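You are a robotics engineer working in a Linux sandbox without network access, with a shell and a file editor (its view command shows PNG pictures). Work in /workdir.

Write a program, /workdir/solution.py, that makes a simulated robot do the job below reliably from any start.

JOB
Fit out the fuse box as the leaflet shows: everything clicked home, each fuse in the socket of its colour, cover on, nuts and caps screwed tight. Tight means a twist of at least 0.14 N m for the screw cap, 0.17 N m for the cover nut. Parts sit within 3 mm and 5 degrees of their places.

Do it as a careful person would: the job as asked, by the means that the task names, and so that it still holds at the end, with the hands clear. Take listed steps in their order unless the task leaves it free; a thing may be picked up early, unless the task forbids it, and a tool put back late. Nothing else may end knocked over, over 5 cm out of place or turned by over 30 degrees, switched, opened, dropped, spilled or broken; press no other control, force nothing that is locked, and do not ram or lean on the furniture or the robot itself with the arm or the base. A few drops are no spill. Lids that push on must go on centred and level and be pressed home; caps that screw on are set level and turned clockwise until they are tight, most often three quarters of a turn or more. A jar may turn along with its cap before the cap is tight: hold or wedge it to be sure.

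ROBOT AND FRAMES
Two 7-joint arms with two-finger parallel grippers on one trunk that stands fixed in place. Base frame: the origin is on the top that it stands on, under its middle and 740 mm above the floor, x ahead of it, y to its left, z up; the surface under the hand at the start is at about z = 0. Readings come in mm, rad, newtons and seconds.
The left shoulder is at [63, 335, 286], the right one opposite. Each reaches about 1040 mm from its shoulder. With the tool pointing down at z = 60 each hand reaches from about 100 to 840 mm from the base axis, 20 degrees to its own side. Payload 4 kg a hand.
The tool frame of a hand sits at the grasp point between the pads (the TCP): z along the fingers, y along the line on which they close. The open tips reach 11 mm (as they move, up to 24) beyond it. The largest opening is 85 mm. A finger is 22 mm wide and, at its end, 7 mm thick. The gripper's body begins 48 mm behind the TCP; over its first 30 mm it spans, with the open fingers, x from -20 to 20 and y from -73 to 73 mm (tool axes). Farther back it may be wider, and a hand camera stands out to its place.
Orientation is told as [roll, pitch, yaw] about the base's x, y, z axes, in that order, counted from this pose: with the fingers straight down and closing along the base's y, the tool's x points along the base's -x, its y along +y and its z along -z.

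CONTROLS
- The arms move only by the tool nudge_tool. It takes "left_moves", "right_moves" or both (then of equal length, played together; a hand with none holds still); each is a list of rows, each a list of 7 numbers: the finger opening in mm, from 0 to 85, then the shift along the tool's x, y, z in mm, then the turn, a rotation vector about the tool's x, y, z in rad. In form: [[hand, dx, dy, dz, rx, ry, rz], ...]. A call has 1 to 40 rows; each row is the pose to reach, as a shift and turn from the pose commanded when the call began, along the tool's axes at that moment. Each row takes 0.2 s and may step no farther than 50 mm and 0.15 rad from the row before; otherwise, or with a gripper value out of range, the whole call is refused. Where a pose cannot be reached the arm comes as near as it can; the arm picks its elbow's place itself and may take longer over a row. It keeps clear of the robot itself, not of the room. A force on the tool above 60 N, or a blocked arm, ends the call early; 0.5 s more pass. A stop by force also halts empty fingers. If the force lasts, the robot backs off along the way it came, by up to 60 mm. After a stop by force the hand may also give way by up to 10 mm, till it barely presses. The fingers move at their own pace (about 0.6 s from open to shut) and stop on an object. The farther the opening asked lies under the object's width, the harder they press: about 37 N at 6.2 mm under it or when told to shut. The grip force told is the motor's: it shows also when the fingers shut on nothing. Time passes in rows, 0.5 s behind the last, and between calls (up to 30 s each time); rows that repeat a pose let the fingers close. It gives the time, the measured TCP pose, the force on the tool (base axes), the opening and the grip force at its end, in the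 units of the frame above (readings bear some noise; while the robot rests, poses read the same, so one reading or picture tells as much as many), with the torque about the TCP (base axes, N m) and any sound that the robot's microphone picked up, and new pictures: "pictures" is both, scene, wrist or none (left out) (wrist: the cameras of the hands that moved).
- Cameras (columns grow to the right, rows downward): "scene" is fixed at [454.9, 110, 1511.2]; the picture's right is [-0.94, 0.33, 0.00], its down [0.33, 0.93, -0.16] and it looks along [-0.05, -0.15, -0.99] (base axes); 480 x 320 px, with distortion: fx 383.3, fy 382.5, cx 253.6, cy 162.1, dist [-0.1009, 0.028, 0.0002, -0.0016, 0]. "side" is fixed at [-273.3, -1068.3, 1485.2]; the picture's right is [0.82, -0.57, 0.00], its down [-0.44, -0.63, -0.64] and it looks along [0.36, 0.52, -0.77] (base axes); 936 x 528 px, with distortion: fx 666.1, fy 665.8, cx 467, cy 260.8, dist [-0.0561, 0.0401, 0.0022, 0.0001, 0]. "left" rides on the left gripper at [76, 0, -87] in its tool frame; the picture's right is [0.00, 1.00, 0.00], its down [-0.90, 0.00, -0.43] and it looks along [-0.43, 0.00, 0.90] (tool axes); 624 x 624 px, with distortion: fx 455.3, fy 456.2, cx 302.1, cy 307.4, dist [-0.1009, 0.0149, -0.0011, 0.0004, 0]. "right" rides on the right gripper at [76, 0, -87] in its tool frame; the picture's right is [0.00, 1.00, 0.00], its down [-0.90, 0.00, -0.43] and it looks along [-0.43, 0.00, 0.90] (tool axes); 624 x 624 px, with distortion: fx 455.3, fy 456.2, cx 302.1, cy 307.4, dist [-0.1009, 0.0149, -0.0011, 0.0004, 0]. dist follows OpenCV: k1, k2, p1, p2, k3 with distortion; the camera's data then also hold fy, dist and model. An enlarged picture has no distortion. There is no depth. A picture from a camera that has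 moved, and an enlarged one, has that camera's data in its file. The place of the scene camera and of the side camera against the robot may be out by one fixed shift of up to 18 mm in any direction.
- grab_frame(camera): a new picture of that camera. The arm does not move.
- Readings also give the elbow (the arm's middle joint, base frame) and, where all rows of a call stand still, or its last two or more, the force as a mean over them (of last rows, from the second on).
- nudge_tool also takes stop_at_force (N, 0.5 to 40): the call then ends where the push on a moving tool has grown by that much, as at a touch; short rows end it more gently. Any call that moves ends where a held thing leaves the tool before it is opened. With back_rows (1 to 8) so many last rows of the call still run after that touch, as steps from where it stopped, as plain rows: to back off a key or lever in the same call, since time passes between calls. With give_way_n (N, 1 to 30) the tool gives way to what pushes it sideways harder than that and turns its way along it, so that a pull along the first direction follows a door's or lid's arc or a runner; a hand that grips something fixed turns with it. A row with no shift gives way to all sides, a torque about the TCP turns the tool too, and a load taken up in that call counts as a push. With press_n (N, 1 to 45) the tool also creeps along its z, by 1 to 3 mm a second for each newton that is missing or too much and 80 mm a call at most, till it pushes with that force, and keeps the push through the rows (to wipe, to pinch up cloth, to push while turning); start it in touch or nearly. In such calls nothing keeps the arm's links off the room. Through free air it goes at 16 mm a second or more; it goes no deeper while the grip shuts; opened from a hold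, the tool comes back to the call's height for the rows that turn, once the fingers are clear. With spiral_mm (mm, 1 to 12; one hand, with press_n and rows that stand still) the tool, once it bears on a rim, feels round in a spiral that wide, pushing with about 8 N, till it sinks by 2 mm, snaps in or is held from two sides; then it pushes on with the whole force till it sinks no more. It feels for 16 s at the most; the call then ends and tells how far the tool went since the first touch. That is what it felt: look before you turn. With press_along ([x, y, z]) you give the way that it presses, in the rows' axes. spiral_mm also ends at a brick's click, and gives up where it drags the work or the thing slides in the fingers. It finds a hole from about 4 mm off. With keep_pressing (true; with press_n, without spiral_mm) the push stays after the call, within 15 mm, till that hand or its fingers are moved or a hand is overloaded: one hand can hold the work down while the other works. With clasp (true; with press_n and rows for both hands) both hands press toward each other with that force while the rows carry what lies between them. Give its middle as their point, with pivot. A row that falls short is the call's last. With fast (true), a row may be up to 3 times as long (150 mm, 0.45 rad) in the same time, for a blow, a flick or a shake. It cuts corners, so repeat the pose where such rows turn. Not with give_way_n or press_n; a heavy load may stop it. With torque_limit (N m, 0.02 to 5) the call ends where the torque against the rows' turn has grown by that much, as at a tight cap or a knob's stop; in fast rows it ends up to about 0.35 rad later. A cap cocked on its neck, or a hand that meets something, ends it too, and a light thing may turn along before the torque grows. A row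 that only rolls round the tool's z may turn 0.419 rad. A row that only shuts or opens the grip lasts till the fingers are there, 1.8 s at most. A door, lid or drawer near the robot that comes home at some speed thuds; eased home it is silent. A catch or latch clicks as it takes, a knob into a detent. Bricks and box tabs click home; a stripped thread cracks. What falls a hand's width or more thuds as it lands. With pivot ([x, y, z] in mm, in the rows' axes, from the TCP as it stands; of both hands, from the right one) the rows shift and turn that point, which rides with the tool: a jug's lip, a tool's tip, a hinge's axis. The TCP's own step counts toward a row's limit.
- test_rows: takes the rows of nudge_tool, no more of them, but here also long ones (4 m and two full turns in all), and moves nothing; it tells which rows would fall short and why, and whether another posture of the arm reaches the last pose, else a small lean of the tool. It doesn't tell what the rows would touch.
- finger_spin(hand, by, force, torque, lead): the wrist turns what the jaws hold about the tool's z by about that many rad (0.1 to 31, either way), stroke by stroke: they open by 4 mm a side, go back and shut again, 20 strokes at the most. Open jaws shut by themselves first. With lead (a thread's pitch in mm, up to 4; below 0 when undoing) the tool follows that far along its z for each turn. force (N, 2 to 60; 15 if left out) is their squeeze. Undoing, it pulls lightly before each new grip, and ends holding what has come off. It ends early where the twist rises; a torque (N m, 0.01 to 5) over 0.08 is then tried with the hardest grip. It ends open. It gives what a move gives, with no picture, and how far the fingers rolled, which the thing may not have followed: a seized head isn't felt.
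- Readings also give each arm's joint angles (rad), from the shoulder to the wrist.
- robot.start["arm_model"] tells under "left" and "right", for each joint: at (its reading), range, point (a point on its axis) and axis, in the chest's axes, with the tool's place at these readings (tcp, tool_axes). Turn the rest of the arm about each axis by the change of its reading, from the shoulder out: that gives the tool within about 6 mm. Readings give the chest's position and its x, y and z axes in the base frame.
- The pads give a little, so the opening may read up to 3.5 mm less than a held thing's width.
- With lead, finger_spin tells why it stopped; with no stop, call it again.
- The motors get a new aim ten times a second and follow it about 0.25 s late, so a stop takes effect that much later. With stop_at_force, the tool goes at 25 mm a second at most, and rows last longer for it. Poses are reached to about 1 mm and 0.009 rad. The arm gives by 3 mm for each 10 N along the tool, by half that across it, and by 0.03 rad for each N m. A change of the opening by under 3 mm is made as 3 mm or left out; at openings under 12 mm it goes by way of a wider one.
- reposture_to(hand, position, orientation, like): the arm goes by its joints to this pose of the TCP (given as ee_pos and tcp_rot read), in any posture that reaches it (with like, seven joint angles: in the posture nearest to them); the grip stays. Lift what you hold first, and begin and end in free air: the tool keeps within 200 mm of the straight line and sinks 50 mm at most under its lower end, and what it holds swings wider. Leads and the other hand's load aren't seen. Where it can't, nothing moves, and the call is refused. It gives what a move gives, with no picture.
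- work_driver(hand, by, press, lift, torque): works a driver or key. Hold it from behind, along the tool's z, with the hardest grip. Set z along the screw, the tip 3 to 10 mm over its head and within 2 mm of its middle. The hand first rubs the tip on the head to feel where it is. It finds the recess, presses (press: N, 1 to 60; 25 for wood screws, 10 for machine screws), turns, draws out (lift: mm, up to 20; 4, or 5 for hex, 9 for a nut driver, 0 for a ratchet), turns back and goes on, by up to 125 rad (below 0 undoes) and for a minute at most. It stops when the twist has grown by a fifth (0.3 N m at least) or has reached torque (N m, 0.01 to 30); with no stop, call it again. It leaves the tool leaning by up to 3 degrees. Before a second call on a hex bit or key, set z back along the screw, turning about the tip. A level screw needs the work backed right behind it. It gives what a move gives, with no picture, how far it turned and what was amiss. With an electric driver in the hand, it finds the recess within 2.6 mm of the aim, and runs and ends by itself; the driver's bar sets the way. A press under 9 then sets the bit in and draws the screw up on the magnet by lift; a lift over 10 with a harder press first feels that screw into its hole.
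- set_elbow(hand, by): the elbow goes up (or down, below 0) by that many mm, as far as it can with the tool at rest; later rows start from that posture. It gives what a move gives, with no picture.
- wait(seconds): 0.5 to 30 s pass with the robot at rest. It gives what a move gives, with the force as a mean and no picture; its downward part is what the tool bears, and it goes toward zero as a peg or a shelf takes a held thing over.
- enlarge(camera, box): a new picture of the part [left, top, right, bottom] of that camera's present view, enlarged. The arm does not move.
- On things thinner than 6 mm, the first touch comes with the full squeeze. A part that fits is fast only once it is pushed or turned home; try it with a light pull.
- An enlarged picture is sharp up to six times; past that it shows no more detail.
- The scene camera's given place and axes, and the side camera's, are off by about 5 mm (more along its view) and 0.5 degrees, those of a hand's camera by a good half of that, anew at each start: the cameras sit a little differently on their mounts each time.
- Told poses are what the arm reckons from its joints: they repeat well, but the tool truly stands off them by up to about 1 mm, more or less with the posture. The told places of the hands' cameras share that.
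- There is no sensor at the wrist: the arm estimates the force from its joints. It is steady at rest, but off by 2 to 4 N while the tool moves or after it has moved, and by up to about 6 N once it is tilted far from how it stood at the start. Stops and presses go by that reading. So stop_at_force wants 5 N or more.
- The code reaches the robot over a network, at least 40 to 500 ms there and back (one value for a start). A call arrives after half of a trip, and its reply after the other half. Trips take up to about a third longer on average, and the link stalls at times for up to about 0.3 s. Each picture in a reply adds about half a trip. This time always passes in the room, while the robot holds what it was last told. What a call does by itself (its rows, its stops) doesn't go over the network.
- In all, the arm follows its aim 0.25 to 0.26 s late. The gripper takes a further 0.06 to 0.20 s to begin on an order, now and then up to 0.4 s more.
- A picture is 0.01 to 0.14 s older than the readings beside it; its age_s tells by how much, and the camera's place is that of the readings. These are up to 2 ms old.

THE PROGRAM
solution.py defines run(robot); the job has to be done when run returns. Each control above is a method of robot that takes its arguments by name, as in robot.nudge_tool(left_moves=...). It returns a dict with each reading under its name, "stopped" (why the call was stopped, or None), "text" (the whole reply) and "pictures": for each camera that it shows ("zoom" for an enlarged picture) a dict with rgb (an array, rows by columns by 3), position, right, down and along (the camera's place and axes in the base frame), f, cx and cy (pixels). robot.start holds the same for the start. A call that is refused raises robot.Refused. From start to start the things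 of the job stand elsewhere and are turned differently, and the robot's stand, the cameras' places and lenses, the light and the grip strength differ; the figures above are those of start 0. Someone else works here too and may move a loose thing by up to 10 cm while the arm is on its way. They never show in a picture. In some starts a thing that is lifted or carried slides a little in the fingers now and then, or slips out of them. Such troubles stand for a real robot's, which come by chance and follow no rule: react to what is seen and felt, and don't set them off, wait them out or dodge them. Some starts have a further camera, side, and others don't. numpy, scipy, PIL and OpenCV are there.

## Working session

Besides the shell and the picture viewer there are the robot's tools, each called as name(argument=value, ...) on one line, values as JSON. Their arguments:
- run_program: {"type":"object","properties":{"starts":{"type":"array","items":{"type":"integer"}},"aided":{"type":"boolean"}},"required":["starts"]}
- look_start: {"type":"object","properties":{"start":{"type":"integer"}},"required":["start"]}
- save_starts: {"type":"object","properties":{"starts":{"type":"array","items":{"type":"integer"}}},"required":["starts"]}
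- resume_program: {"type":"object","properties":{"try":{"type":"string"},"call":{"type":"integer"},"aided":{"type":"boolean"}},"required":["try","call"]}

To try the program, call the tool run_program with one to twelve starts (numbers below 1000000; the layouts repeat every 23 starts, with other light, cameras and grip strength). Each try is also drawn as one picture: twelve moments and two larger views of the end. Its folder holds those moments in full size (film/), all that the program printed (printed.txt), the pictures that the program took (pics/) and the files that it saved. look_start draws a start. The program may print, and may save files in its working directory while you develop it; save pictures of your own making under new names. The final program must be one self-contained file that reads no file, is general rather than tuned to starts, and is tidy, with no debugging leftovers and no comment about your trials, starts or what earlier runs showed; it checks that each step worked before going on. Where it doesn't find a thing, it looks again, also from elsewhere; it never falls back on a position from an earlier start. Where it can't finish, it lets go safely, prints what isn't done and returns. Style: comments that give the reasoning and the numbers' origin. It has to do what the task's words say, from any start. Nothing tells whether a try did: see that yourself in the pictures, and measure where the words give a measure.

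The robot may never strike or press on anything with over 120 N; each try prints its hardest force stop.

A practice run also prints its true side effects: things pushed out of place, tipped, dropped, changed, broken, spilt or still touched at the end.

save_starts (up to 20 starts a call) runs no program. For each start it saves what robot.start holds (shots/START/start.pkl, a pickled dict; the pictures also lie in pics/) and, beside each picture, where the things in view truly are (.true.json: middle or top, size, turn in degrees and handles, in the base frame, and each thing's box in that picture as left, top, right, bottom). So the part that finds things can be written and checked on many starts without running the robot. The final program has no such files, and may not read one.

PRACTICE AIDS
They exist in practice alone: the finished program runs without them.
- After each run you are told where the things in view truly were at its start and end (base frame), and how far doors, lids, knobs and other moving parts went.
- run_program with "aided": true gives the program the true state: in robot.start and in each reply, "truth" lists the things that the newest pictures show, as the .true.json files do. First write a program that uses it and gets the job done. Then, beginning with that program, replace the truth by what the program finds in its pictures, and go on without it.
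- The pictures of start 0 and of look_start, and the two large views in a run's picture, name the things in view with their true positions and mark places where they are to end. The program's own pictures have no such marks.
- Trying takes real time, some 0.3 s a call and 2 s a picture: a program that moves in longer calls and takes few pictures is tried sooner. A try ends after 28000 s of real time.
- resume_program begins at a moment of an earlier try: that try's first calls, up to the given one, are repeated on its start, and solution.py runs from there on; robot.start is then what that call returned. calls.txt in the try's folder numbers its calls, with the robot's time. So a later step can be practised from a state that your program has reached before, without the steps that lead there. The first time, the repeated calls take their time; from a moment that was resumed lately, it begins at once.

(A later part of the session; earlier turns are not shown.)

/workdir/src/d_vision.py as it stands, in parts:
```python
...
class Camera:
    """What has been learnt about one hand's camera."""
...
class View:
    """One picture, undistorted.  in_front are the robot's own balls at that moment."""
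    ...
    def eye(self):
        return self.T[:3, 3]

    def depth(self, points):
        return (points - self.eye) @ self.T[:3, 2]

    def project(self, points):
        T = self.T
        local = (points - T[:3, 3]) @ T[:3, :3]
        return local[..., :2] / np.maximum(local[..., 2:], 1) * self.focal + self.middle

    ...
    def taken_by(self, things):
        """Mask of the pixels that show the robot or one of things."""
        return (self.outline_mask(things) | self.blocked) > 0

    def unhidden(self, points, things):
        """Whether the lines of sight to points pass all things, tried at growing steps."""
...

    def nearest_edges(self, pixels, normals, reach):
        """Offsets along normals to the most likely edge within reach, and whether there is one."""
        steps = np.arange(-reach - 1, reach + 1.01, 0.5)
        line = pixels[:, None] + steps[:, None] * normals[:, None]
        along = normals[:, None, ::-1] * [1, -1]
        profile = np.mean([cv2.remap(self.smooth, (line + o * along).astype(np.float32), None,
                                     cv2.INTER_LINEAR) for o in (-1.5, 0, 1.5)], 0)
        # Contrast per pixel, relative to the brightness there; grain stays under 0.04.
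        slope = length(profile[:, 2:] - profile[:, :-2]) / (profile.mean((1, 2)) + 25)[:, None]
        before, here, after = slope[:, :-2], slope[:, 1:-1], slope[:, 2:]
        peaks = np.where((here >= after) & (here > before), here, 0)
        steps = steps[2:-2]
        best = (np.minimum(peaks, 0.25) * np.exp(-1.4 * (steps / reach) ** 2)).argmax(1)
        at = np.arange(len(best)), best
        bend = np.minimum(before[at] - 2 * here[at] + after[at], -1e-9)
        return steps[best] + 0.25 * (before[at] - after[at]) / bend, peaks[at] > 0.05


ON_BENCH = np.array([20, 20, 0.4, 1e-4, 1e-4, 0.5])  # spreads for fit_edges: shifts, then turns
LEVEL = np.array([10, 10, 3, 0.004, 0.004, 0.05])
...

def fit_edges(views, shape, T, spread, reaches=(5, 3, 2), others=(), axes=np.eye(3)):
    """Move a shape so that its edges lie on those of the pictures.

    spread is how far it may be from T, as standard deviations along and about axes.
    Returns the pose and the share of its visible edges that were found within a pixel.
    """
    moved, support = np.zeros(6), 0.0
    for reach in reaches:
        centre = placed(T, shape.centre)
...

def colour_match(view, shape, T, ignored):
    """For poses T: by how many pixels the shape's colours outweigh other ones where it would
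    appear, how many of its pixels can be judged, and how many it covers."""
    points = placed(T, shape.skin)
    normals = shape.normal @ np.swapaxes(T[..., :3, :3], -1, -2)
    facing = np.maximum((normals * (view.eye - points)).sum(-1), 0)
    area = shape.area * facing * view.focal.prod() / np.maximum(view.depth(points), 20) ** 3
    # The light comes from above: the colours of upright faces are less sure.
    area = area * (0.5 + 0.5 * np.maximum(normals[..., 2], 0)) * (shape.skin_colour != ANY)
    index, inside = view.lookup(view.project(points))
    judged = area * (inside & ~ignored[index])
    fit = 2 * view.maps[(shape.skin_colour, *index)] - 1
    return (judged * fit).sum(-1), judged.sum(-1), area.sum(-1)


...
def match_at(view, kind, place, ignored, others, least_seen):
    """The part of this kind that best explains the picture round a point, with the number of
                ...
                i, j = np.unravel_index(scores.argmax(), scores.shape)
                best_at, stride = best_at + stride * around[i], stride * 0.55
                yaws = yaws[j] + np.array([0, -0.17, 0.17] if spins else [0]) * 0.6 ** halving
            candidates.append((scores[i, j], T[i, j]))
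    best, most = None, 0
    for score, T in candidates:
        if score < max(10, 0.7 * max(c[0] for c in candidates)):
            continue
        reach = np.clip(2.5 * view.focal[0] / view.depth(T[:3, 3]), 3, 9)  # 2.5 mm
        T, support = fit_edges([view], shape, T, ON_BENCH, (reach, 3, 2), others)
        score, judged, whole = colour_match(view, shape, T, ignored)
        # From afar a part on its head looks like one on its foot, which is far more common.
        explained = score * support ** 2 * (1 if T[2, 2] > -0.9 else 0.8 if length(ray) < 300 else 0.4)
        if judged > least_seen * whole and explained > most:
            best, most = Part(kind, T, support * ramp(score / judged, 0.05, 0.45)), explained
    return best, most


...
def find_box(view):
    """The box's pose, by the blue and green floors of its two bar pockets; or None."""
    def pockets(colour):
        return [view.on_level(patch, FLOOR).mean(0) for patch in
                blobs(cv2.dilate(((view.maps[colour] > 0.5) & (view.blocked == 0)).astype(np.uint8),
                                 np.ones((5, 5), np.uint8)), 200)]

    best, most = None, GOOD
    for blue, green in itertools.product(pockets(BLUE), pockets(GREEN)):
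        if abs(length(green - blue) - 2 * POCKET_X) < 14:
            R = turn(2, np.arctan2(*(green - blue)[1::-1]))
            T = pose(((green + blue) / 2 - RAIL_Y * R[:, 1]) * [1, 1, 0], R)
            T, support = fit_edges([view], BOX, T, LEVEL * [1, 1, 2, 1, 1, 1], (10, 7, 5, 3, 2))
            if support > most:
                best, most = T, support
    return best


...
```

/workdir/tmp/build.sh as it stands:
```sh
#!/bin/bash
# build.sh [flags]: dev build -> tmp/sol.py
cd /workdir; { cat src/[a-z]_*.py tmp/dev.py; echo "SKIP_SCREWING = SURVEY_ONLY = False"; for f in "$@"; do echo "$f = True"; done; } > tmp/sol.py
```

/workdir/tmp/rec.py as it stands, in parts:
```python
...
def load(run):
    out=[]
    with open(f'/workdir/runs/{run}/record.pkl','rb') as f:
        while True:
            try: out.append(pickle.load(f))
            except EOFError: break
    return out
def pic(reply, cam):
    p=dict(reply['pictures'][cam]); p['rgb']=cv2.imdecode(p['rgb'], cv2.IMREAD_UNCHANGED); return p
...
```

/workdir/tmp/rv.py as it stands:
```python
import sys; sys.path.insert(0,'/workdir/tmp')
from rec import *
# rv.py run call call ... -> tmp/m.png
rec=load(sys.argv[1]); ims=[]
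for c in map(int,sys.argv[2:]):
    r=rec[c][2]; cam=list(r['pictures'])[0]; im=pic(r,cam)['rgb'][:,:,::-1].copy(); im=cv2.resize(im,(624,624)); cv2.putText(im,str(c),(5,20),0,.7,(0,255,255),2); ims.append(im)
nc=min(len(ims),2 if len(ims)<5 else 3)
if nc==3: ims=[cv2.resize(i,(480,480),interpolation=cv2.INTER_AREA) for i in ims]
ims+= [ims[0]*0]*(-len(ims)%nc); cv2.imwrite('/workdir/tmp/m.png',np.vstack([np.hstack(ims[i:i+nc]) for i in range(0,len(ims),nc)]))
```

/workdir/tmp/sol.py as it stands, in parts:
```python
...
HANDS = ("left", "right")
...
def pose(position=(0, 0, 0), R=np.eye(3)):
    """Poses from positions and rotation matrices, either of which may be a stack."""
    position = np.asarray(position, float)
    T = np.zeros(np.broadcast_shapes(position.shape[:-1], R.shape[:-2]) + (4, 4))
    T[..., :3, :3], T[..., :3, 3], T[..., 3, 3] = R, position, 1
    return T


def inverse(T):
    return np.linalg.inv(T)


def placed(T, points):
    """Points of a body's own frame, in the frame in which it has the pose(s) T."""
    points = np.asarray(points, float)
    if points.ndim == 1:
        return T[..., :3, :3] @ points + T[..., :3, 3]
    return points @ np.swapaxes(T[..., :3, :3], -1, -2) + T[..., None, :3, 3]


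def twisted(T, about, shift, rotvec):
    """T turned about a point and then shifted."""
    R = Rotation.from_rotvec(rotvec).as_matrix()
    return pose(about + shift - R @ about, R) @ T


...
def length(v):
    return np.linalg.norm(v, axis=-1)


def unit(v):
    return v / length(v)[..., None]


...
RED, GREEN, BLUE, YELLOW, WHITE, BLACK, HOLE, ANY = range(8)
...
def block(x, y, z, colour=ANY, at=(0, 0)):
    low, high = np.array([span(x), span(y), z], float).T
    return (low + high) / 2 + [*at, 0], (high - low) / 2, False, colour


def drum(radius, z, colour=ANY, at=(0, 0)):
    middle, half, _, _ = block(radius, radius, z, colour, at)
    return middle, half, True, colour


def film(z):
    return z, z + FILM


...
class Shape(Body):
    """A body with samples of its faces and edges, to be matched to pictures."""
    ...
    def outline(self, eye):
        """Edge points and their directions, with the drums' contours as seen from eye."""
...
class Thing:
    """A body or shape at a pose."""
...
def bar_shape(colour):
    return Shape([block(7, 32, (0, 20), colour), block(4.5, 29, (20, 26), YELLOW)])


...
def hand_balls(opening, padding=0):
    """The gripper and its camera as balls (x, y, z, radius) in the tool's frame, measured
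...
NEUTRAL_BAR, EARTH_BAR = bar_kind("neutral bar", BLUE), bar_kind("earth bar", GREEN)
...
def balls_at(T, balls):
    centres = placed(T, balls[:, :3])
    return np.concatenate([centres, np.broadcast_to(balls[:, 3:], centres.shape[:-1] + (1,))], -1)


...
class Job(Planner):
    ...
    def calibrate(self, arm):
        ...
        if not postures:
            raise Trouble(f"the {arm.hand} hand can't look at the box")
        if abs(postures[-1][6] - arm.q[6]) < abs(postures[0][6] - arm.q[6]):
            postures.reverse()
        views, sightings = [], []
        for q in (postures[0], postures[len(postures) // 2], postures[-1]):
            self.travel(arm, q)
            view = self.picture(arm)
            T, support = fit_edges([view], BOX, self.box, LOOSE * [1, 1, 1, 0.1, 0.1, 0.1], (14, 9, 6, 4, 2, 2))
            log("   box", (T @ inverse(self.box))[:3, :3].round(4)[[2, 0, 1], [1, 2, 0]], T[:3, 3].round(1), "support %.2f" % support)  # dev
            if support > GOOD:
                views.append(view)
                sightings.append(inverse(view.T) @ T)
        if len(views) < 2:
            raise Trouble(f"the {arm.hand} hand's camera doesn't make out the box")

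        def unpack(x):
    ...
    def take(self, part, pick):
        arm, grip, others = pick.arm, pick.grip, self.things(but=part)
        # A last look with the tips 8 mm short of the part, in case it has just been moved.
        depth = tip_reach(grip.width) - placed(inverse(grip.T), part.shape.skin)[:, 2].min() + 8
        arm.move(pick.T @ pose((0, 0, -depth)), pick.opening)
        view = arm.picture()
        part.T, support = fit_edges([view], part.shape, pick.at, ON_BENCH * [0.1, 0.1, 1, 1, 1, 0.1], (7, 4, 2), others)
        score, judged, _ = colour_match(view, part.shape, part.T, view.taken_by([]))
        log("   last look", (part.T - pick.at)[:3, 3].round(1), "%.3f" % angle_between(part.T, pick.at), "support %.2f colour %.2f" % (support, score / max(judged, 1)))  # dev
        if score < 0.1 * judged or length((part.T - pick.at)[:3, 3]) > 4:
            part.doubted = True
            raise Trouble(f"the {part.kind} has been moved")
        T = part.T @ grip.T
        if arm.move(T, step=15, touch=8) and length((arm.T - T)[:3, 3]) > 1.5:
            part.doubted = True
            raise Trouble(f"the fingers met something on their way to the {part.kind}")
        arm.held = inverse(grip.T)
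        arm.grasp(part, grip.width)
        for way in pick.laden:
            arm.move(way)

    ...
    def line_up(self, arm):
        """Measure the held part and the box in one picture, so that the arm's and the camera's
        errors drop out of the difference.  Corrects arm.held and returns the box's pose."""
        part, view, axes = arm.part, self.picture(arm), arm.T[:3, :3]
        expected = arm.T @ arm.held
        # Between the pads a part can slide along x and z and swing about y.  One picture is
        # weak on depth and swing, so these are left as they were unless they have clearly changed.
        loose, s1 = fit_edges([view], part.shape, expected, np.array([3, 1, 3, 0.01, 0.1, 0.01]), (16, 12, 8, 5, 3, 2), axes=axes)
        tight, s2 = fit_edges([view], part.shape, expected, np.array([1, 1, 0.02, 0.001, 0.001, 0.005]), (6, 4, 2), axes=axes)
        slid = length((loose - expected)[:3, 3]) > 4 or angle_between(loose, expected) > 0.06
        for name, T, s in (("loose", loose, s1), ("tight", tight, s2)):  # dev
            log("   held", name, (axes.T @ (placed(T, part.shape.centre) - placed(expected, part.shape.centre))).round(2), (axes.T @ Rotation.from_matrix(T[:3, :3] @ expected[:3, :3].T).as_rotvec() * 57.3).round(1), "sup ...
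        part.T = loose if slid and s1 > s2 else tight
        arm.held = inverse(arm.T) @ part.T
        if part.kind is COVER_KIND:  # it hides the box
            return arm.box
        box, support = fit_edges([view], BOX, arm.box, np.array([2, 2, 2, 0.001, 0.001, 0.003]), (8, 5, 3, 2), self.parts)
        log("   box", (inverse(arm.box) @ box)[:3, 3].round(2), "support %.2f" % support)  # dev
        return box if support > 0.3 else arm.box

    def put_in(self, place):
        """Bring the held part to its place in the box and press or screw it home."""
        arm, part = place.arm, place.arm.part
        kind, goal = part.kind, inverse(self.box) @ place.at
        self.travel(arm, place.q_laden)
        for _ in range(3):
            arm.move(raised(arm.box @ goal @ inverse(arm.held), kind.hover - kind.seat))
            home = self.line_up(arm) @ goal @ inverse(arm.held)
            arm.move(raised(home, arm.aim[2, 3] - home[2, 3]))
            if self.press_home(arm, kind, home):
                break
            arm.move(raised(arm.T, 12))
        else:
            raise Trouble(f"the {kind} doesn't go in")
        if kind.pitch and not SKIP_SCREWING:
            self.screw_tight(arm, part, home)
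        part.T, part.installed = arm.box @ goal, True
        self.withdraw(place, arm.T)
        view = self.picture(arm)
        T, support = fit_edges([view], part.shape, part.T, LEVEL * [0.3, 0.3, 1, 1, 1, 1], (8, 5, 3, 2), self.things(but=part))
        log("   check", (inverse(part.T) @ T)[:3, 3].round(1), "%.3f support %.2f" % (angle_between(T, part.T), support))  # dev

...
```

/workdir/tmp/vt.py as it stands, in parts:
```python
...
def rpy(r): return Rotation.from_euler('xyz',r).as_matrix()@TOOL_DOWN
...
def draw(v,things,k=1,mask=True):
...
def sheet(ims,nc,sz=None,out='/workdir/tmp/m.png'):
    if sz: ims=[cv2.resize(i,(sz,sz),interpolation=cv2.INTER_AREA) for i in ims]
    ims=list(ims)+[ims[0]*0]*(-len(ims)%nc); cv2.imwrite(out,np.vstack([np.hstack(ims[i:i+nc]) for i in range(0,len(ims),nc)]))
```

```bash
cd /workdir; sed -n '29,125p' runs/016_start1/printed.txt | cut -c1-200
```

```text
  38  104.4 STEP grommet real 122
  38  104.4   plan right final lean 0 0 opening 41.0 cost 4.6 13.0
  42  115.1    close look (array([ 0.8, -1. , -0. ]), 'up 1.0 quality 0.87')
  42  115.1   plan right final lean 0 0 opening 41.0 cost 1.5 13.0
  44  117.3    last look [ 0.2  0.  -0.1] 0.000 support 0.76 colour 0.93
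  50  125.9    held loose [-1.44 -1.65  2.88] [ 0.1  0.7 -0. ] support 0.59
  50  125.9    held tight [ 0.53 -1.29  0.  ] [-0. -0.  0.] support 0.45
  50  125.9    box [-0.12 -0.13  0.04] support 0.73
  52  128.4    touch 18.5 [-0.1 -0. ] grip 24.8
  53  130.0    pressed 16.7 [-0.4 -0. ] [-6.8 -7.7 31.1] ['None', 'snap']
  56  132.7    check [ 0.7  0.7 -1.1] 0.000 support 0.91
  56  132.7 STEP grommet real 155
  56  132.7   plan right [ 80. 120.   0.] lean 15 15 opening 41.0 cost 3.7 5.0
  59  138.0    close look (array([-0.9, -0.3, -0. ]), 'up 1.0 quality 0.88')
  59  138.0   plan right [ 80. 120.   0.] lean 15 15 opening 41.0 cost 2.2 5.0
  61  141.0    last look [0. 0. 0.] 0.000 support 0.00 colour -1.00
grommet: the grommet has been moved
  62  142.3   plan right final lean 0 0 opening 41.0 cost 2.3 2.9
  65  146.0    close look (array([-0.2, -0.2, -0.1]), 'up 1.0 quality 0.88')
  65  146.0   plan right final lean 0 0 opening 41.0 cost 1.5 2.9
  67  148.0    last look [-0.1 -0.2 -0. ] 0.000 support 0.69 colour 0.87
  73  157.2    held loose [-1.38 -0.99  1.44] [0.1 0.1 0. ] support 0.55
  73  157.2    held tight [-0.13 -0.99  0.  ] [-0.  0.  0.] support 0.50
  73  157.2    box [-0.12 -0.08 -0.1 ] support 0.70
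  75  159.8    touch 17.7 [-0.3  0.2] grip 24.8
  76  161.3    pressed 16.1 [0.3 0.3] [-6.9 -7.  31.2] ['None', 'snap']
  79  164.4    check [ 0.8  0.2 -1.6] 0.000 support 0.88
  79  164.4 STEP grommet real 192
  82  169.4    found grommet [ 80. 196.  13.] up 1.0 quality 0.78
  82  169.4   plan right final lean 0 0 opening 41.0 cost 3.9 14.6
  85  173.9    close look (array([ 0.6,  0.4, -0.1]), 'up 1.0 quality 0.84')
  85  173.9   plan right final lean 0 0 opening 41.0 cost 1.4 14.6
  87  175.9    last look [-0.1 -0.4 -0. ] 0.000 support 0.68 colour 0.88
  93  186.1    held loose [-1.34 -1.16  1.06] [0.1 0.4 0. ] support 0.58
  93  186.1    held tight [-0.54 -1.09  0.  ] [-0.  0.  0.] support 0.59
  93  186.1    box [-0.09  0.05  0.21] support 0.73
  95  188.9    touch 17.4 [0.3 0.4] grip 24.8
  96  190.4    pressed 14.6 [0.9 0.2] [-5.1 -5.8 28.7] ['None', 'snap']
  99  193.4    check [ 0.9  0.5 -1.3] 0.000 support 0.88
  99  193.4 STEP earth bar real 222
  99  193.4   plan left [ 260. -520.    0.] lean 30 60 opening 80.0 cost 12.7 20.7
earth bar: the left arm finds no clear way
 101  200.2   plan left [ 260. -520.    0.] lean 30 60 opening 80.0 cost 12.8 15.1
 105  212.0    close look (array([ 0. ,  0.9, -0.1]), 'up -0.0 quality 0.98')
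 105  212.0   plan left [ 260. -520.    0.] lean 30 60 opening 80.0 cost 6.6 15.1
 107  214.8    last look [-0.1  0.5 -0.3] 0.004 support 0.76 colour 0.47
 117  233.9   plan right final lean 0 0 opening 30.0 cost 13.2 9.5
 123  246.8    close look (array([ 3., -3., -0.]), 'up 1.0 quality 0.46')
 123  246.8   plan right final lean 0 0 opening 30.0 cost 8.6 9.5
 125  248.4    last look [ 0.5  0.1 -0. ] 0.001 support 0.65 colour 0.27
 131  259.8    held loose [-2.53  1.16  1.76] [-0.  -5.5 -0.1] support 0.53
 131  259.8    held tight [-0.49 -0.31 -0.  ] [-0.   0.   0.1] support 0.29
 131  259.8    box [0.3  0.05 0.11] support 0.82
 133  262.2    touch 20.7 [0.8 0.9] grip 14.0
 134  273.1    !! nudge_tool stopped in row 5 (right hand): it sank and bears again, or is held from two sides; the commanded pose is now the measured one snap
 134  273.1    spiral 13.2 [ 3.7 -0. ] stopped in row 5 (right hand): it sank and bears again, or is held from two sides; the commanded pose is now the measured one
 134  273.1    pressed 13.2 [ 3.7 -0. ] [ 0.5 -0.4  3.7] ['None', 'snap']
 137  275.4    check [ 0.5 -0.7 -2.2] 0.004 support 0.88
 137  275.4 STEP neutral bar real 306
 137  275.4   plan right [ 494. -329.    7.] lean 0 0 opening 80.0 cost 3.4 1.5
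 140  281.6    close look (array([ 2.2,  1.2, -0. ]), 'up 0.0 quality 0.77')
 140  281.6   plan right [ 494. -329.    7.] lean 0 0 opening 80.0 cost 1.6 1.5
 142  284.6    last look [-1.5 -0.8  0.2] 0.009 support 0.66 colour 0.77
 150  296.3   plan right [ 500. -340.    0.] lean 45 45 opening 80.0 cost 18.7 20.3
 153  302.9    close look (array([-2.3, -2.7,  0. ]), 'up -0.0 quality 0.67')
 153  302.9   plan right [ 500. -340.    0.] lean 45 45 opening 80.0 cost 19.8 20.3
 155  305.5    last look [ 0.3  1.1 -0. ] 0.021 support 0.57 colour -0.00
neutral bar: the neutral bar has been moved
 159  311.1    found neutral bar [ 499. -341.    7.] up -0.0 quality 0.85
 159  311.1   plan right [ 500. -340.    0.] lean 45 45 opening 80.0 cost 25.4 20.1
 163  318.1    close look (array([6.2, 3.3, 0. ]), 'up -0.0 quality 0.50')
 163  318.1   plan right [ 320. -460.    0.] lean 30 60 opening 80.0 cost 10.8 21.4
 166  322.2    close look (array([-6.1, -3.4, -0.1]), 'up -0.0 quality 0.98')
 166  322.2   plan right [ 500. -340.    0.] lean 45 45 opening 80.0 cost 23.4 20.0
 169  326.6    close look (array([3.3, 0.7, 0.1]), 'up -0.0 quality 0.47')
 169  326.6   plan right [ 320. -460.    0.] lean 30 60 opening 80.0 cost 10.8 21.4
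 172  330.7    close look (array([-3.4, -0.5, -0.1]), 'up -0.0 quality 0.96')
neutral bar: the neutral bar looks different from each side
 173  332.1   plan right [ 500. -340.    0.] lean 45 45 opening 80.0 cost 25.9 20.9
 176  338.0    close look (array([4.9, 2.1, 0.2]), 'up -0.0 quality 0.42')
 176  338.0   plan right [ 320. -460.    0.] lean 30 60 opening 80.0 cost 10.5 22.5
 179  342.4    close look (array([-5.3, -2.1, -0.1]), 'up -0.0 quality 0.94')
 179  342.4   plan right [ 500. -340.    0.] lean 45 45 opening 80.0 cost 23.2 20.9
 182  346.6    close look (array([5.9, 2.4, 0.1]), 'up -0.0 quality 0.58')
 182  346.6   plan right [ 320. -460.    0.] lean 30 60 opening 80.0 cost 10.5 22.5
 185  350.6    close look (array([-4.1, -1.3, -0. ]), 'up -0.0 quality 0.78')
neutral bar: the neutral bar looks different from each side
 186  352.7   plan right [ 500. -340.    0.] lean 45 45 opening 80.0 cost 27.3 24.8
neutral bar: the right arm finds no clear way
 186  352.7   plan right [ 500. -340.    0.] lean 45 45 opening 80.0 cost 32.7 20.3
 190  363.1    close look (array([-1.5, -3. ,  0.1]), 'up -0.0 quality 0.70')
 190  363.1   plan right [ 500. -340.    0.] lean 45 45 opening 80.0 cost 30.5 20.3
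 192  365.7    last look [ 0.8  1.1 -0.1] 0.054 support 0.57 colour -0.07
neutral bar: the neutral bar has been moved
 197  374.1    found neutral bar [ 503. -339.    7.] up -0.0 quality 0.78
 197  374.1   plan right [ 320. -460.    0.] lean 30 60 opening 80.0 cost 18.5 23.4
 201  382.9    close look (array([-5.3, -2.4, -0.1]), 'up -0.0 quality 0.96')
```

```bash
cd /workdir; python tmp/rv.py 016_start1 123 125 131 153 155 163
```

```text
(no output)
```

View /workdir/tmp/m.png

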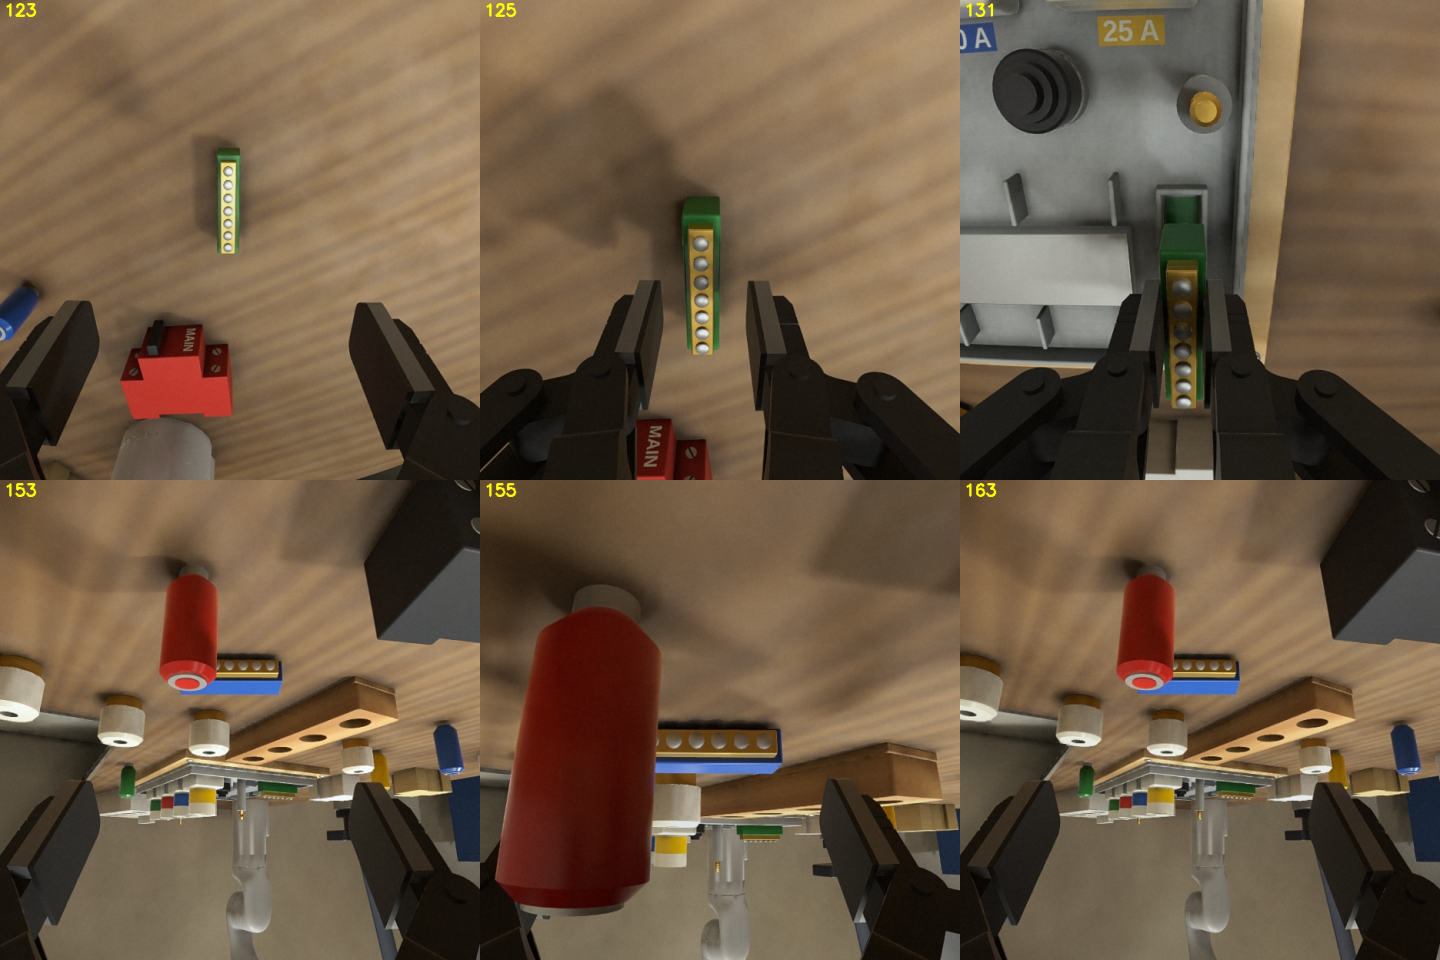

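```bash
cd /workdir; cat tmp/dimfit.py | head -60; cat > tmp/vw.py <<'E'
"""views from a recorded run, with the run's calibration (parsed from printed.txt)"""
import re
from vt import *
from rec import load, pic
class Run:
    def __init__(s, run):
        s.rec=load(run); s.text=open(f'/workdir/runs/{run}/printed.txt').read(); s.cam={h:Camera() for h in HANDS}; s.box={}
        for m in re.finditer(r'(\d+) +[\d.]+ +mount \[(.*?)\] \[(.*?)\] box \[(.*?)\]',s.text):
            h=s.rec[int(m[1])][1]['camera']; f=lambda t:np.array(t.split(),float)
            s.cam[h].mount=pose(f(m[2]),Rotation.from_rotvec(f(m[3])/1000).as_matrix()); s.box[h]=f(m[4])
        for i,(n,k,r) in enumerate(s.rec[:40]):
            if n=='grab_frame': s.view(i)
    def tool(s,i,h=None):
        h=h or s.rec[i][1]['camera']
        while isinstance(s.rec[i][2],str) or h+'_ee_pos' not in s.rec[i][2]: i-=1
        r=s.rec[i][2]; return pose(r[h+'_ee_pos'],rpy(r[h+'_tcp_rot'])), r[h+'_opening']
    def view(s,i):
        h=s.rec[i][1]['camera']; T,o=s.tool(i)
        return View(pic(s.rec[i][2],h),s.cam[h],balls_at(T,hand_balls(o)))
def crop(v,things,centre,half=100,k=3,others=()):
    im=draw(v,things,k); u=(v.project(centre)*k).astype(int); im=cv2.copyMakeBorder(im,*[half*k]*4,cv2.BORDER_CONSTANT)
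    return im[u[1]:u[1]+2*half*k,u[0]:u[0]+2*half*k]
E
cd tmp; python - <<'E'
from vw import *
R=Run('016_start1')
ims=[]
for calls,kind,at in (((123,125),EARTH_BAR,(263,-523,13)),((105,107),EARTH_BAR,(149,-202,7)),((140,142),NEUTRAL_BAR,(480,-383,7))):
    vs=[R.view(c) for c in calls]
    p,_=match_at(vs[0],kind,np.array(at,float),vs[0].taken_by([]),[],.3)
    T,s=fit_edges(vs,p.shape,p.T,ON_BENCH,(6,4,2,2)); p.T=T; print(p.centre,s)
    ims+=[crop(v,[p],p.centre,110,2) for v in vs]
sheet(ims,3)
E
```

```text
import sys,pickle,numpy as np,cv2
sys.path.insert(0,'tmp')
from geo import *
def L(run,tag):
    try: return View(pickle.load(open(f'runs/{run}/shots.pkl','rb'))[tag]['pic'])
    except FileNotFoundError:
        c=pickle.load(open(f'runs/{run}/{tag}.pkl','rb')); return View([x for x in c if isinstance(x,dict) and 'rgb' in x][0])
def axis_profile(v,xy,res=.1,zr=(-6,56),rr=20):
    c=v.T[:3,3]; d=c[:2]-xy; d/=np.linalg.norm(d); side=np.r_[-d[1],d[0],0]
    U,Z=np.meshgrid(np.arange(-rr,rr,res),np.arange(zr[1],zr[0],-res)); P=np.r_[xy,0]+U[...,None]*side+Z[...,None]*[0,0,1]
    uv=v.proj(P.reshape(-1,3)).reshape(U.shape+(2,)).astype(np.float32)
    im=cv2.remap(v.rgb[:,:,::-1].copy(),uv[...,0],uv[...,1],cv2.INTER_CUBIC); im=(255*(im/255.)**.6).astype(np.uint8)
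    for z in range(0,zr[1],5):
        y=int((zr[1]-z)/res); cv2.line(im,(0,y),(im.shape[1],y),(255,255,0),1); cv2.putText(im,str(z),(0,y),0,.4,(0,255,255))
    for u in range(-15,16,5): x=int((u+rr)/res); cv2.line(im,(x,0),(x,12),(255,255,0),1)
    return im
ims=[axis_profile(L('012_start0','fuse_lo'),np.array([518,-553.])),axis_profile(L('010_start0','bar_pre'),np.array([129,8.])),axis_profile(L('010_start0','bar_pre'),np.array([199,16.])),axis_profile(L('010_start0','bar_lift'),np.array([199,16.]))]
cv2.imwrite('tmp/m.png',np.hstack(ims))
[ 263.06 -522.88   12.99] 0.5622317596566524
[ 149.3  -201.36    6.81] 0.7111111111111111
[ 479.95 -384.97    6.98] 0.6923076923076923
```

View /workdir/tmp/m.png

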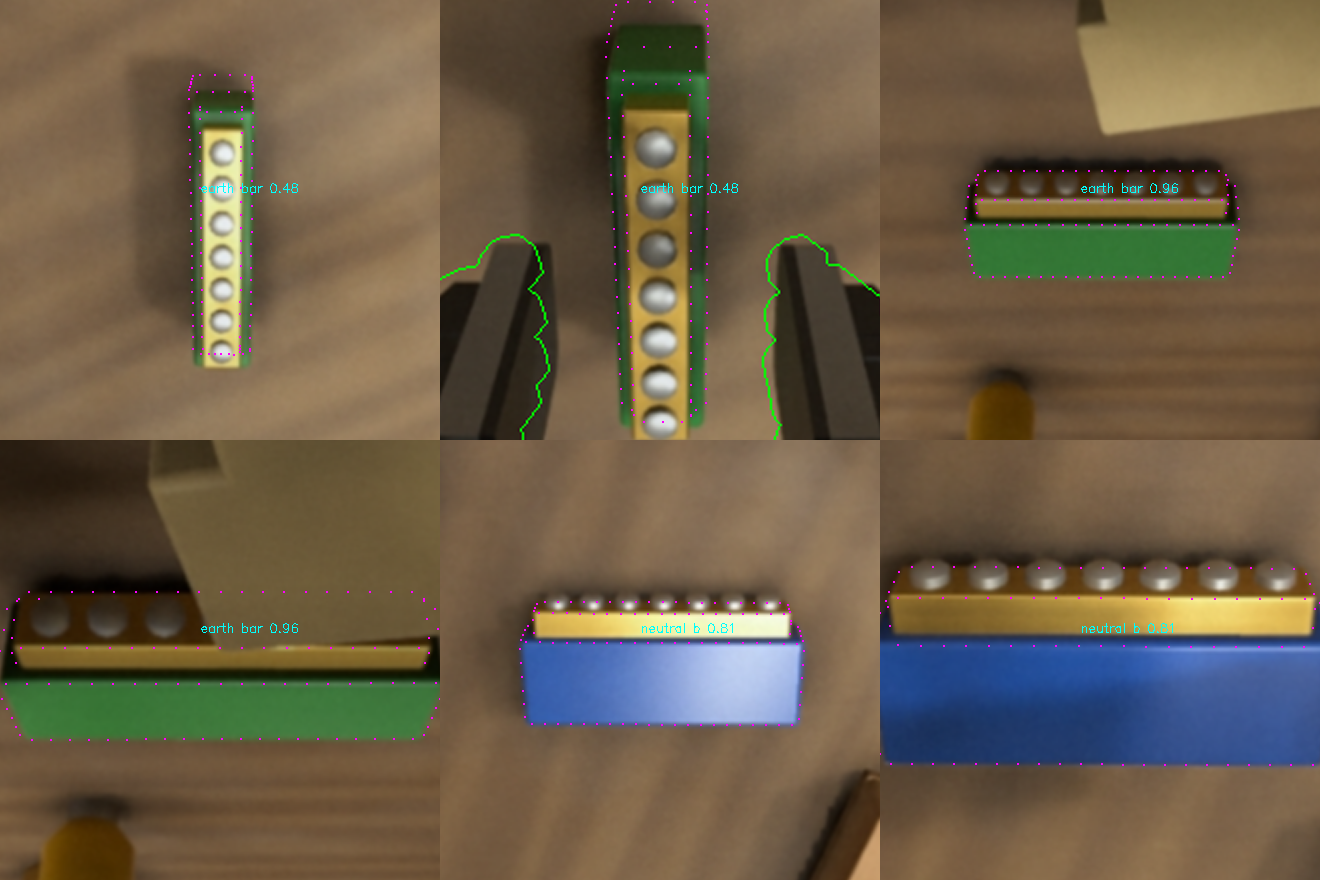

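```bash
cd /workdir; cat > tmp/sub.py <<'E'
def sub(f,a,b,n=1):
    f='/workdir/src/'+{x[0]:x for x in __import__('os').listdir('/workdir/src')}[f] if len(f)==1 else f
    s=open(f).read(); assert s.count(a)>=1,(f,a); assert n==0 or s.count(a)==1,('many',f,a); open(f,'w').write(s.replace(a,b))
def between(f,a,b,new):
    f='/workdir/src/'+{x[0]:x for x in __import__('os').listdir('/workdir/src')}[f] if len(f)==1 else f
    s=open(f).read(); assert s.count(a)==1,(f,a); i=s.index(a); j=s.index(b,i+1) if b else len(s); open(f,'w').write(s[:i]+new+s[j:])
E
cd tmp; python - <<'E'
from sub import *
between('d','    def nearest_edges(','ON_BENCH =','''    def edges_across(self, pixels, normals, reach):
        """The contrast along normals at half-pixel steps, out to reach on both sides and one
        step more.  It is relative to the brightness there; grain stays under 0.04."""
        line = pixels[:, None] + np.arange(-reach - 1, reach + 1.01, 0.5)[:, None] * normals[:, None]
        along = normals[:, None, ::-1] * [1, -1]
        profile = np.mean([cv2.remap(self.smooth, (line + o * along).astype(np.float32), None,
                                     cv2.INTER_LINEAR) for o in (-1.5, 0, 1.5)], 0)
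        return length(profile[:, 2:] - profile[:, :-2]) / (profile.mean((1, 2)) + 25)[:, None]


''')
between('d','def fit_edges(','def colour_match','''SCATTER = np.vstack([np.zeros(6), np.random.default_rng(0).normal(size=(700, 6))])


def edge_profiles(views, shape, T, reach, others, axes):
    """For the shape's visible edge points: by how many pixels each moves across its edge for
    shifts along and turns about axes, and the pictures' contrast across the edge."""
    centre, rates, contrasts = placed(T, shape.centre), [np.zeros((0, 6))], [np.zeros((0, 4 * reach + 3))]
    for view in views:
        points, directions = shape.outline(placed(inverse(T), view.eye))
        points, directions = placed(T, points), directions @ T[:3, :3].T
        seen = view.unhidden(points, [Thing(shape, T), *others])
        points, directions = points[seen], directions[seen]
        if len(points) >= 8:
            pixels = view.project(points)
            normals = unit(view.project(points + 0.1 * directions) - pixels + 1e-9)[:, ::-1] * [1, -1]
            motions = [*axes.T, *(np.cross(a, points - centre) for a in axes.T)]
            rates.append(np.transpose([((view.project(points + 1e-4 * m) - pixels) * normals).sum(1) * 1e4
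                                       for m in motions]))
            contrasts.append(view.edges_across(pixels, normals, reach))
    return np.vstack(rates), np.vstack(contrasts)


def best_motion(rates, peaks, reach, spread):
    """The motion within reach that lays the most edge points on peaks of contrast, found by
    trying many at ever finer scales.  Going for the nearest peaks would mix up parallel edges."""
    best, scale = np.zeros(6), np.minimum(spread, 0.5 * reach / (np.sqrt((rates ** 2).mean(0)) + 1e-9))
    for shrink in (1, 0.4, 0.15):
        width = int(shrink * reach / 3) * 2 + 3
        ridges = cv2.GaussianBlur(cv2.dilate(peaks, np.ones((1, width), np.uint8)), (width + 2, 1), 0)
        tries = best + shrink * scale * SCATTER
        steps = np.clip(2 * (rates @ tries.T + reach) + 0.5, 0, 4 * reach).astype(int)
        scores = np.take_along_axis(ridges, steps, 1).mean(0) - 0.001 * ((tries / spread) ** 2).sum(1)
        best = tries[scores.argmax()]
    return best


def fit_edges(views, shape, T, spread, reach, others=(), axes=np.eye(3)):
    """Move a shape so that its edges lie on those of the pictures, up to reach pixels away.

    spread is how far it may be from T, as standard deviations along and about axes.
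    Returns the pose and the share of its visible edges that were found within a pixel.
    """
    moved, support = np.zeros(6), 0.0
    for stage, reach in enumerate((int(reach), 3, 2, 2)):
        rates, contrast = edge_profiles(views, shape, T, reach, others, axes)
        if len(rates) == 0:
            return T, 0.0
        before, here, after = contrast[:, :-2], contrast[:, 1:-1], contrast[:, 2:]
        # Capped, so that a few glaring edges don't outweigh many plain ones.
        peaks = np.where((here >= after) & (here > before), np.minimum(here, 0.2), 0)
        if stage == 0:
            step = best_motion(rates, peaks, reach, spread)
        else:
            steps = np.arange(-reach, reach + 0.01, 0.5)
            at = np.arange(len(peaks)), (peaks * np.exp(-1.4 * (steps / reach) ** 2)).argmax(1)
            bend = np.minimum(before[at] - 2 * here[at] + after[at], -1e-9)
            offsets, found = steps[at[1]] + 0.25 * (before[at] - after[at]) / bend, peaks[at] > 0.05
            # The edges' errors go together, so all of them count as one reading good to 0.15 px.
            step, weight = np.zeros(6), 1 / (0.15 ** 2 * len(rates))
            for scale in (reach, reach / 2, reach / 3, reach / 4):
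                w = weight * found / (1 + ((offsets - rates @ step) / scale) ** 2) ** 2
                step = np.linalg.solve(rates.T * w @ rates + np.diag(spread ** -2.0),
                                       rates.T * w @ offsets - moved / spread ** 2)
            support = np.mean(found & (np.abs(offsets - rates @ step) < 1))
        moved += step
        T = twisted(T, placed(T, shape.centre), axes @ step[:3], axes @ step[3:])
    return T, support


''')
sub('d','''        reach = np.clip(2.5 * view.focal[0] / view.depth(T[:3, 3]), 3, 9)  # 2.5 mm
        T, support = fit_edges([view], shape, T, ON_BENCH, (reach, 3, 2), others)''','''        reach = np.clip(6 * view.focal[0] / view.depth(T[:3, 3]), 4, 20)  # 6 mm
        T, support = fit_edges([view], shape, T, ON_BENCH, reach, others)''')
sub('d','LEVEL * [1, 1, 2, 1, 1, 1], (10, 7, 5, 3, 2))','LEVEL * [1, 1, 2, 1, 1, 1], 12)')
sub('i','(14, 9, 6, 4, 2, 2))','18)')
sub('i','(7, 4, 2), others)','12, others)')
sub('i','(16, 12, 8, 5, 3, 2), axes','24, axes')
sub('i','(6, 4, 2), axes','9, axes')
sub('i','(8, 5, 3, 2), self.parts','10, self.parts')
sub('i','(8, 5, 3, 2), self.things','10, self.things')
sub('b','''    return Shape([block(7, 32, (0, 20), colour), block(4.5, 29, (20, 26), YELLOW)])''','''    screws = [drum(3, film(26), at=(0, y)) for y in range(-24, 25, 8)]
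    return Shape([block(7, 32, (0, 20), colour), block(4.5, 29, (20, 26), YELLOW), *screws])''')
E
cd ..; bash tmp/build.sh SKIP_SCREWING; cd tmp; python - <<'E'
from vw import *
R=Run('016_start1')
ims=[]
for c,kind,at in ((123,EARTH_BAR,(263,-523,13)),(125,EARTH_BAR,(263,-523,13)),(105,EARTH_BAR,(149,-202,7)),(140,NEUTRAL_BAR,(480,-383,7)),(153,NEUTRAL_BAR,(499,-338,7)),(166,NEUTRAL_BAR,(499,-338,7))):
    v=R.view(c); t=time.time()
    p,_=match_at(v,kind,np.array(at,float),v.taken_by([]),[],.3)
    print(c,p.centre,p.quality,time.time()-t)
    ims+=[crop(v,[p],p.centre,110,2)]
sheet(ims,3)
E
cat t4.py
```

```text
123 [ 259.32 -521.08   13.06] 0.905940594059406 0.059899091720581055
125 [ 259.34 -520.52   13.05] 0.5019713786343504 0.04949355125427246
105 [ 149.09 -201.38    6.96] 0.8061224489795918 0.047991037368774414
140 [ 479.45 -385.36    7.01] 0.7538461538461538 0.052529335021972656
153 [ 499.4  -341.86    7.  ] 0.014906550194400564 0.04186415672302246
166 [ 499.21 -341.75    6.98] 0.7193877551020408 0.04139351844787598
from vt import *
for n in (1,20):
    S=pickle.load(open(f'/workdir/runs/007_start{n}/shots.pkl','rb')); print(list(S))
    cams={h:Camera() for h in HANDS}; V={k:shotview(s,cams[s['hand']]) for k,s in S.items() if s['pic']['rgb'].shape[0]==624 and 'dist' in s['pic']}
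    B=[b for b in map(find_box,V.values()) if b is not None][0]
    leaf=Thing(Shape([block(225,(0,60),(0,350))]),B@pose((0,175,0),turn(0,-0.515)))
    rack=Thing(Shape([block((202,382),(48,95),(0,25))]),B)
    ims=[]
    for k,v in V.items():
        t=time.time()
        def wanted(P):
            L=placed(inverse(B),P); return (L[:,0]>-600)&(L[:,0]<780)&(L[:,1]>-432)&(L[:,1]<400)
        parts=find_parts(v,KINDS,[Thing(BOX,B),leaf,rack],wanted)
        print(n,k,'%.1fs'%(time.time()-t),[(p.kind.name[:7],*p.centre.round().astype(int).tolist(),round(float(p.quality),2)) for p in parts])
        ims.append(draw(v,parts+[leaf,rack]))
    sheet(ims[:9],3,out='/workdir/tmp/m%d.png'%n)
```

View /workdir/tmp/m.png

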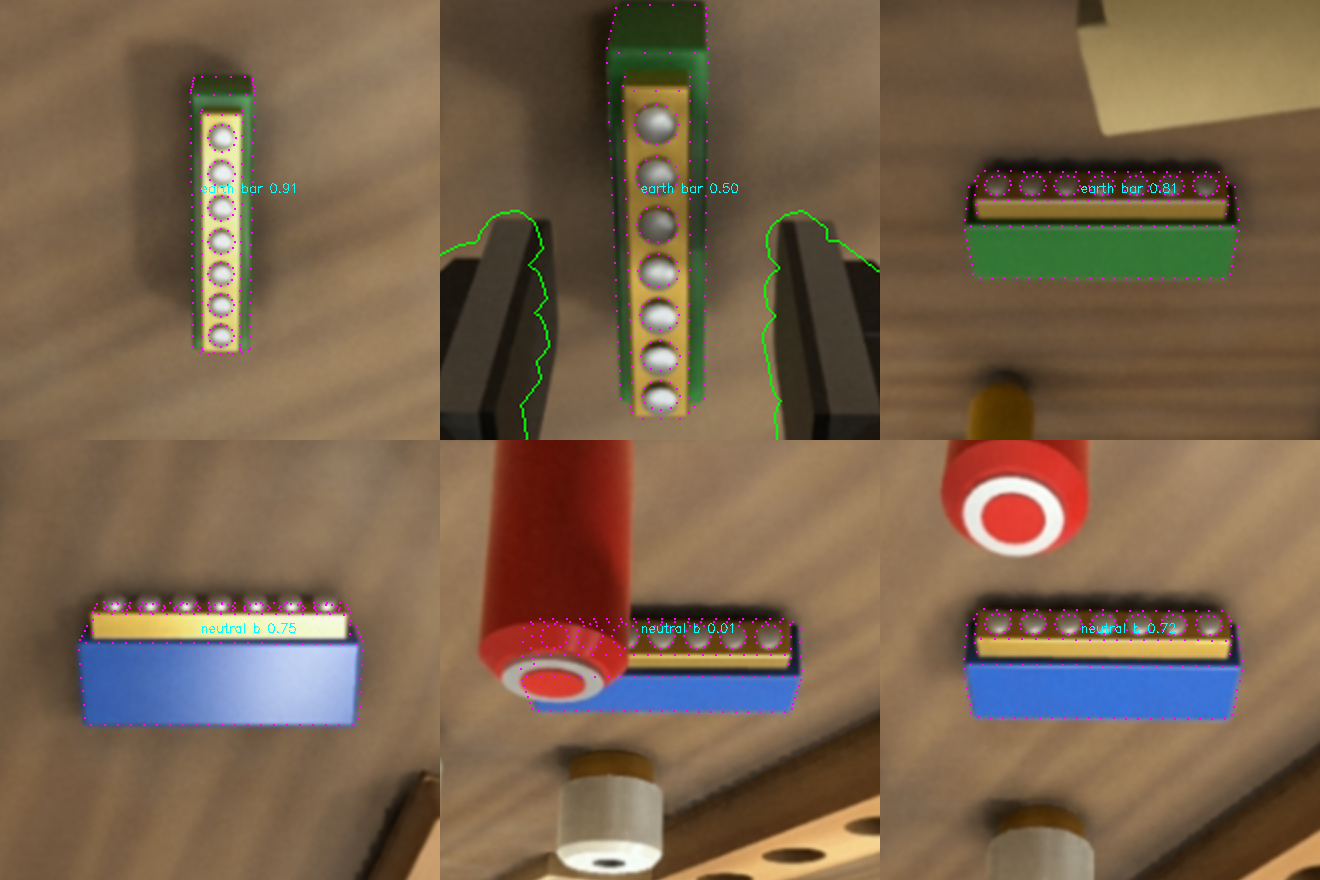

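```bash
cd /workdir/tmp; cat t9.py; cat fake.py; cat truthall.py | head -50
```

```text
from fake import *
from truthall import truth
def layout(n,B,extra):
    parts=[]; fuses=list(FUSES.values())
    names={'cable grommet':GROMMET_KIND,'screw cap':CAP_KIND,'fuse box cover':COVER_KIND,'earth bar':EARTH_BAR,'neutral bar':NEUTRAL_BAR,'main switch':MODULES[0],'earth-leakage breaker':MODULES[1],'staircase timer':MODULES[2],'bell transformer':MODULES[3]}
    for t in truth(n):
        k=fuses.pop() if t['name']=='bottle fuse' else names[t['name']]
        parts.append(Part(k,pose([*t['centre'][:2],0],turn(2,np.radians(t['yaw'])))@k.rests[int(t['tilt']>10)]))
    return parts+[Part(k,pose([x,y,0])) for k,x,y in extra]
def trial(n,B,parts):
    r=Fake(pickle.load(open(f'/workdir/shots/{n}/start.pkl','rb'))); j=r.job=Job(r)
    sol.fit_edges=lambda v,s,T,*a,**k:(T,1.); sol.colour_match=lambda *a:(1,1,1); sol.SKIP_SCREWING=True
    j.box=B; j.furniture=furniture(B); j.parts=parts; j.socket_colours=tuple(FUSES)
    for a in j.arms: a.box=B; r.q[a.hand]=PARKED.copy()
    for a in j.arms: a._read(r.reply()); a.aim=a.T
    j.picture=lambda arm:type('V',(),dict(taken_by=lambda s,t:0))(); j.look_closely=lambda a,p:None; j.press_home=lambda arm,k,home:arm.move(home) or True
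    take=j.take
    def take2(part,pick): r.width=pick.grip.width; take(part,pick)
    j.take=take2
    for k,g in j.steps():
        log('STEP',k)
        if not j.fit(k,g): print('FAILED',k)
    j.park(); return r
if __name__=='__main__':
    B=pose((325,15,0),turn(2,-np.pi/2)); t=time.time()
    l=sol.log; sol.log=lambda *a:l(*a) if 'plan' in a[0] else 0
    r=trial(1,B,layout(1,B,[(GROMMET_KIND,128,117),(GROMMET_KIND,22,195),(NUT_KIND,147,64),(NUT_KIND,-5,408)])); print(r.t,r.legs,time.time()-t)
"""Kinematic stand-in for the robot, with perfect sight: tests planner and control flow."""
import sys,pickle,time
sys.path.insert(0,'/workdir/tmp')
import sol
from sol import *
class Refused(Exception): pass
class Fake:
    offline=True; Refused=Refused
    def __init__(s,start):
        s.start=start; s.C={h:Chain(start,h) for h in HANDS}; s.q={h:np.array(start[h+'_joint angles']) for h in HANDS}
        s.op={h:85. for h in HANDS}; s.t=0; s.job=None; s.width=0; s.legs=0
    def reply(s,**k):
        r=dict(stopped=None,time_s=s.t,**k); sol._S['t']=s.t; sol._S['n']+=1
        for h in HANDS:
            T=s.C[h].tool(s.q[h]); r.update({h+'_ee_pos':T[:3,3].tolist(),h+'_tcp_rot':Rotation.from_matrix(T[:3,:3]@TOOL_DOWN).as_euler('xyz').tolist(),h+'_joint angles':s.q[h].tolist(),h+'_opening':s.op[h]})
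        return r
    def reposture_to(s,hand,position,orientation,like):
        s.t+=travel_time(s.q[hand],np.array(like)); s.q[hand]=np.array(like); s.legs+=1; return s.reply()
    def nudge_tool(s,left_moves=None,right_moves=None,**k):
        h='left' if left_moves else 'right'; rows=np.array(left_moves or right_moves); T0=s.C[h].tool(s.q[h])
        assert len(rows)<=40 and length(np.diff(np.vstack([np.zeros(3),rows[:,1:4]]),axis=0)).max()<=50
        for r in rows:
            T=T0@pose(r[1:4],Rotation.from_rotvec(r[4:]).as_matrix()); old=sol.LIMIT_MARGIN; sol.LIMIT_MARGIN=0.0
            q=s.C[h].follow(s.q[h],T[None]); sol.LIMIT_MARGIN=old
            if q is not None: s.q[h]=q[0]
        s.op[h]=rows[-1,0] or s.width; s.t+=0.5+0.2*len(rows); return s.reply()
    def grab_frame(s,camera):
        p=dict(s.start['pictures'][camera]); arm=s.job.arms[camera=='right']; T=s.C[camera].tool(s.q[camera])@arm.camera_pose
        p.update(position=T[:3,3],right=T[:3,0],down=T[:3,1],along=T[:3,2]); return s.reply(pictures={camera:p})
if __name__=='__main__':
    r=Fake(pickle.load(open('/workdir/shots/1/start.pkl','rb'))); t=time.time(); j=r.job=Job(r); print(len(j.lookouts),time.time()-t)
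    B=pose((323,16,0),turn(2,-np.pi/2)); sol.find_box=lambda v:B; sol.fit_edges=lambda v,s,T,*a,**k:(T,1.); sol.find_parts=lambda *a:[]
    j.get_to_know(); print(r.t,r.legs,time.time()-t)
import json,glob,numpy as np,pickle
def truth(n):
    out={}
    for f in glob.glob(f'/workdir/shots/{n}/pics/*.true.json'):
        for t in json.load(open(f))['things']: out[(t['name'],tuple(t['centre']))]=t
    return list(out.values())
if __name__=='__main__':
    for n in range(23):
        T=truth(n); st=pickle.load(open(f'/workdir/shots/{n}/start.pkl','rb'))
        print(n,list(st['pictures']),len(T),' '.join('%s(%d,%d%s)'%(''.join(w[0] for w in t['name'].split()),*t['centre'][:2],'L' if t['tilt']>10 else '') for t in sorted(T,key=lambda t:t['name'])), 'cov yaw',[t['yaw'] for t in T if 'cover' in t['name']])
```

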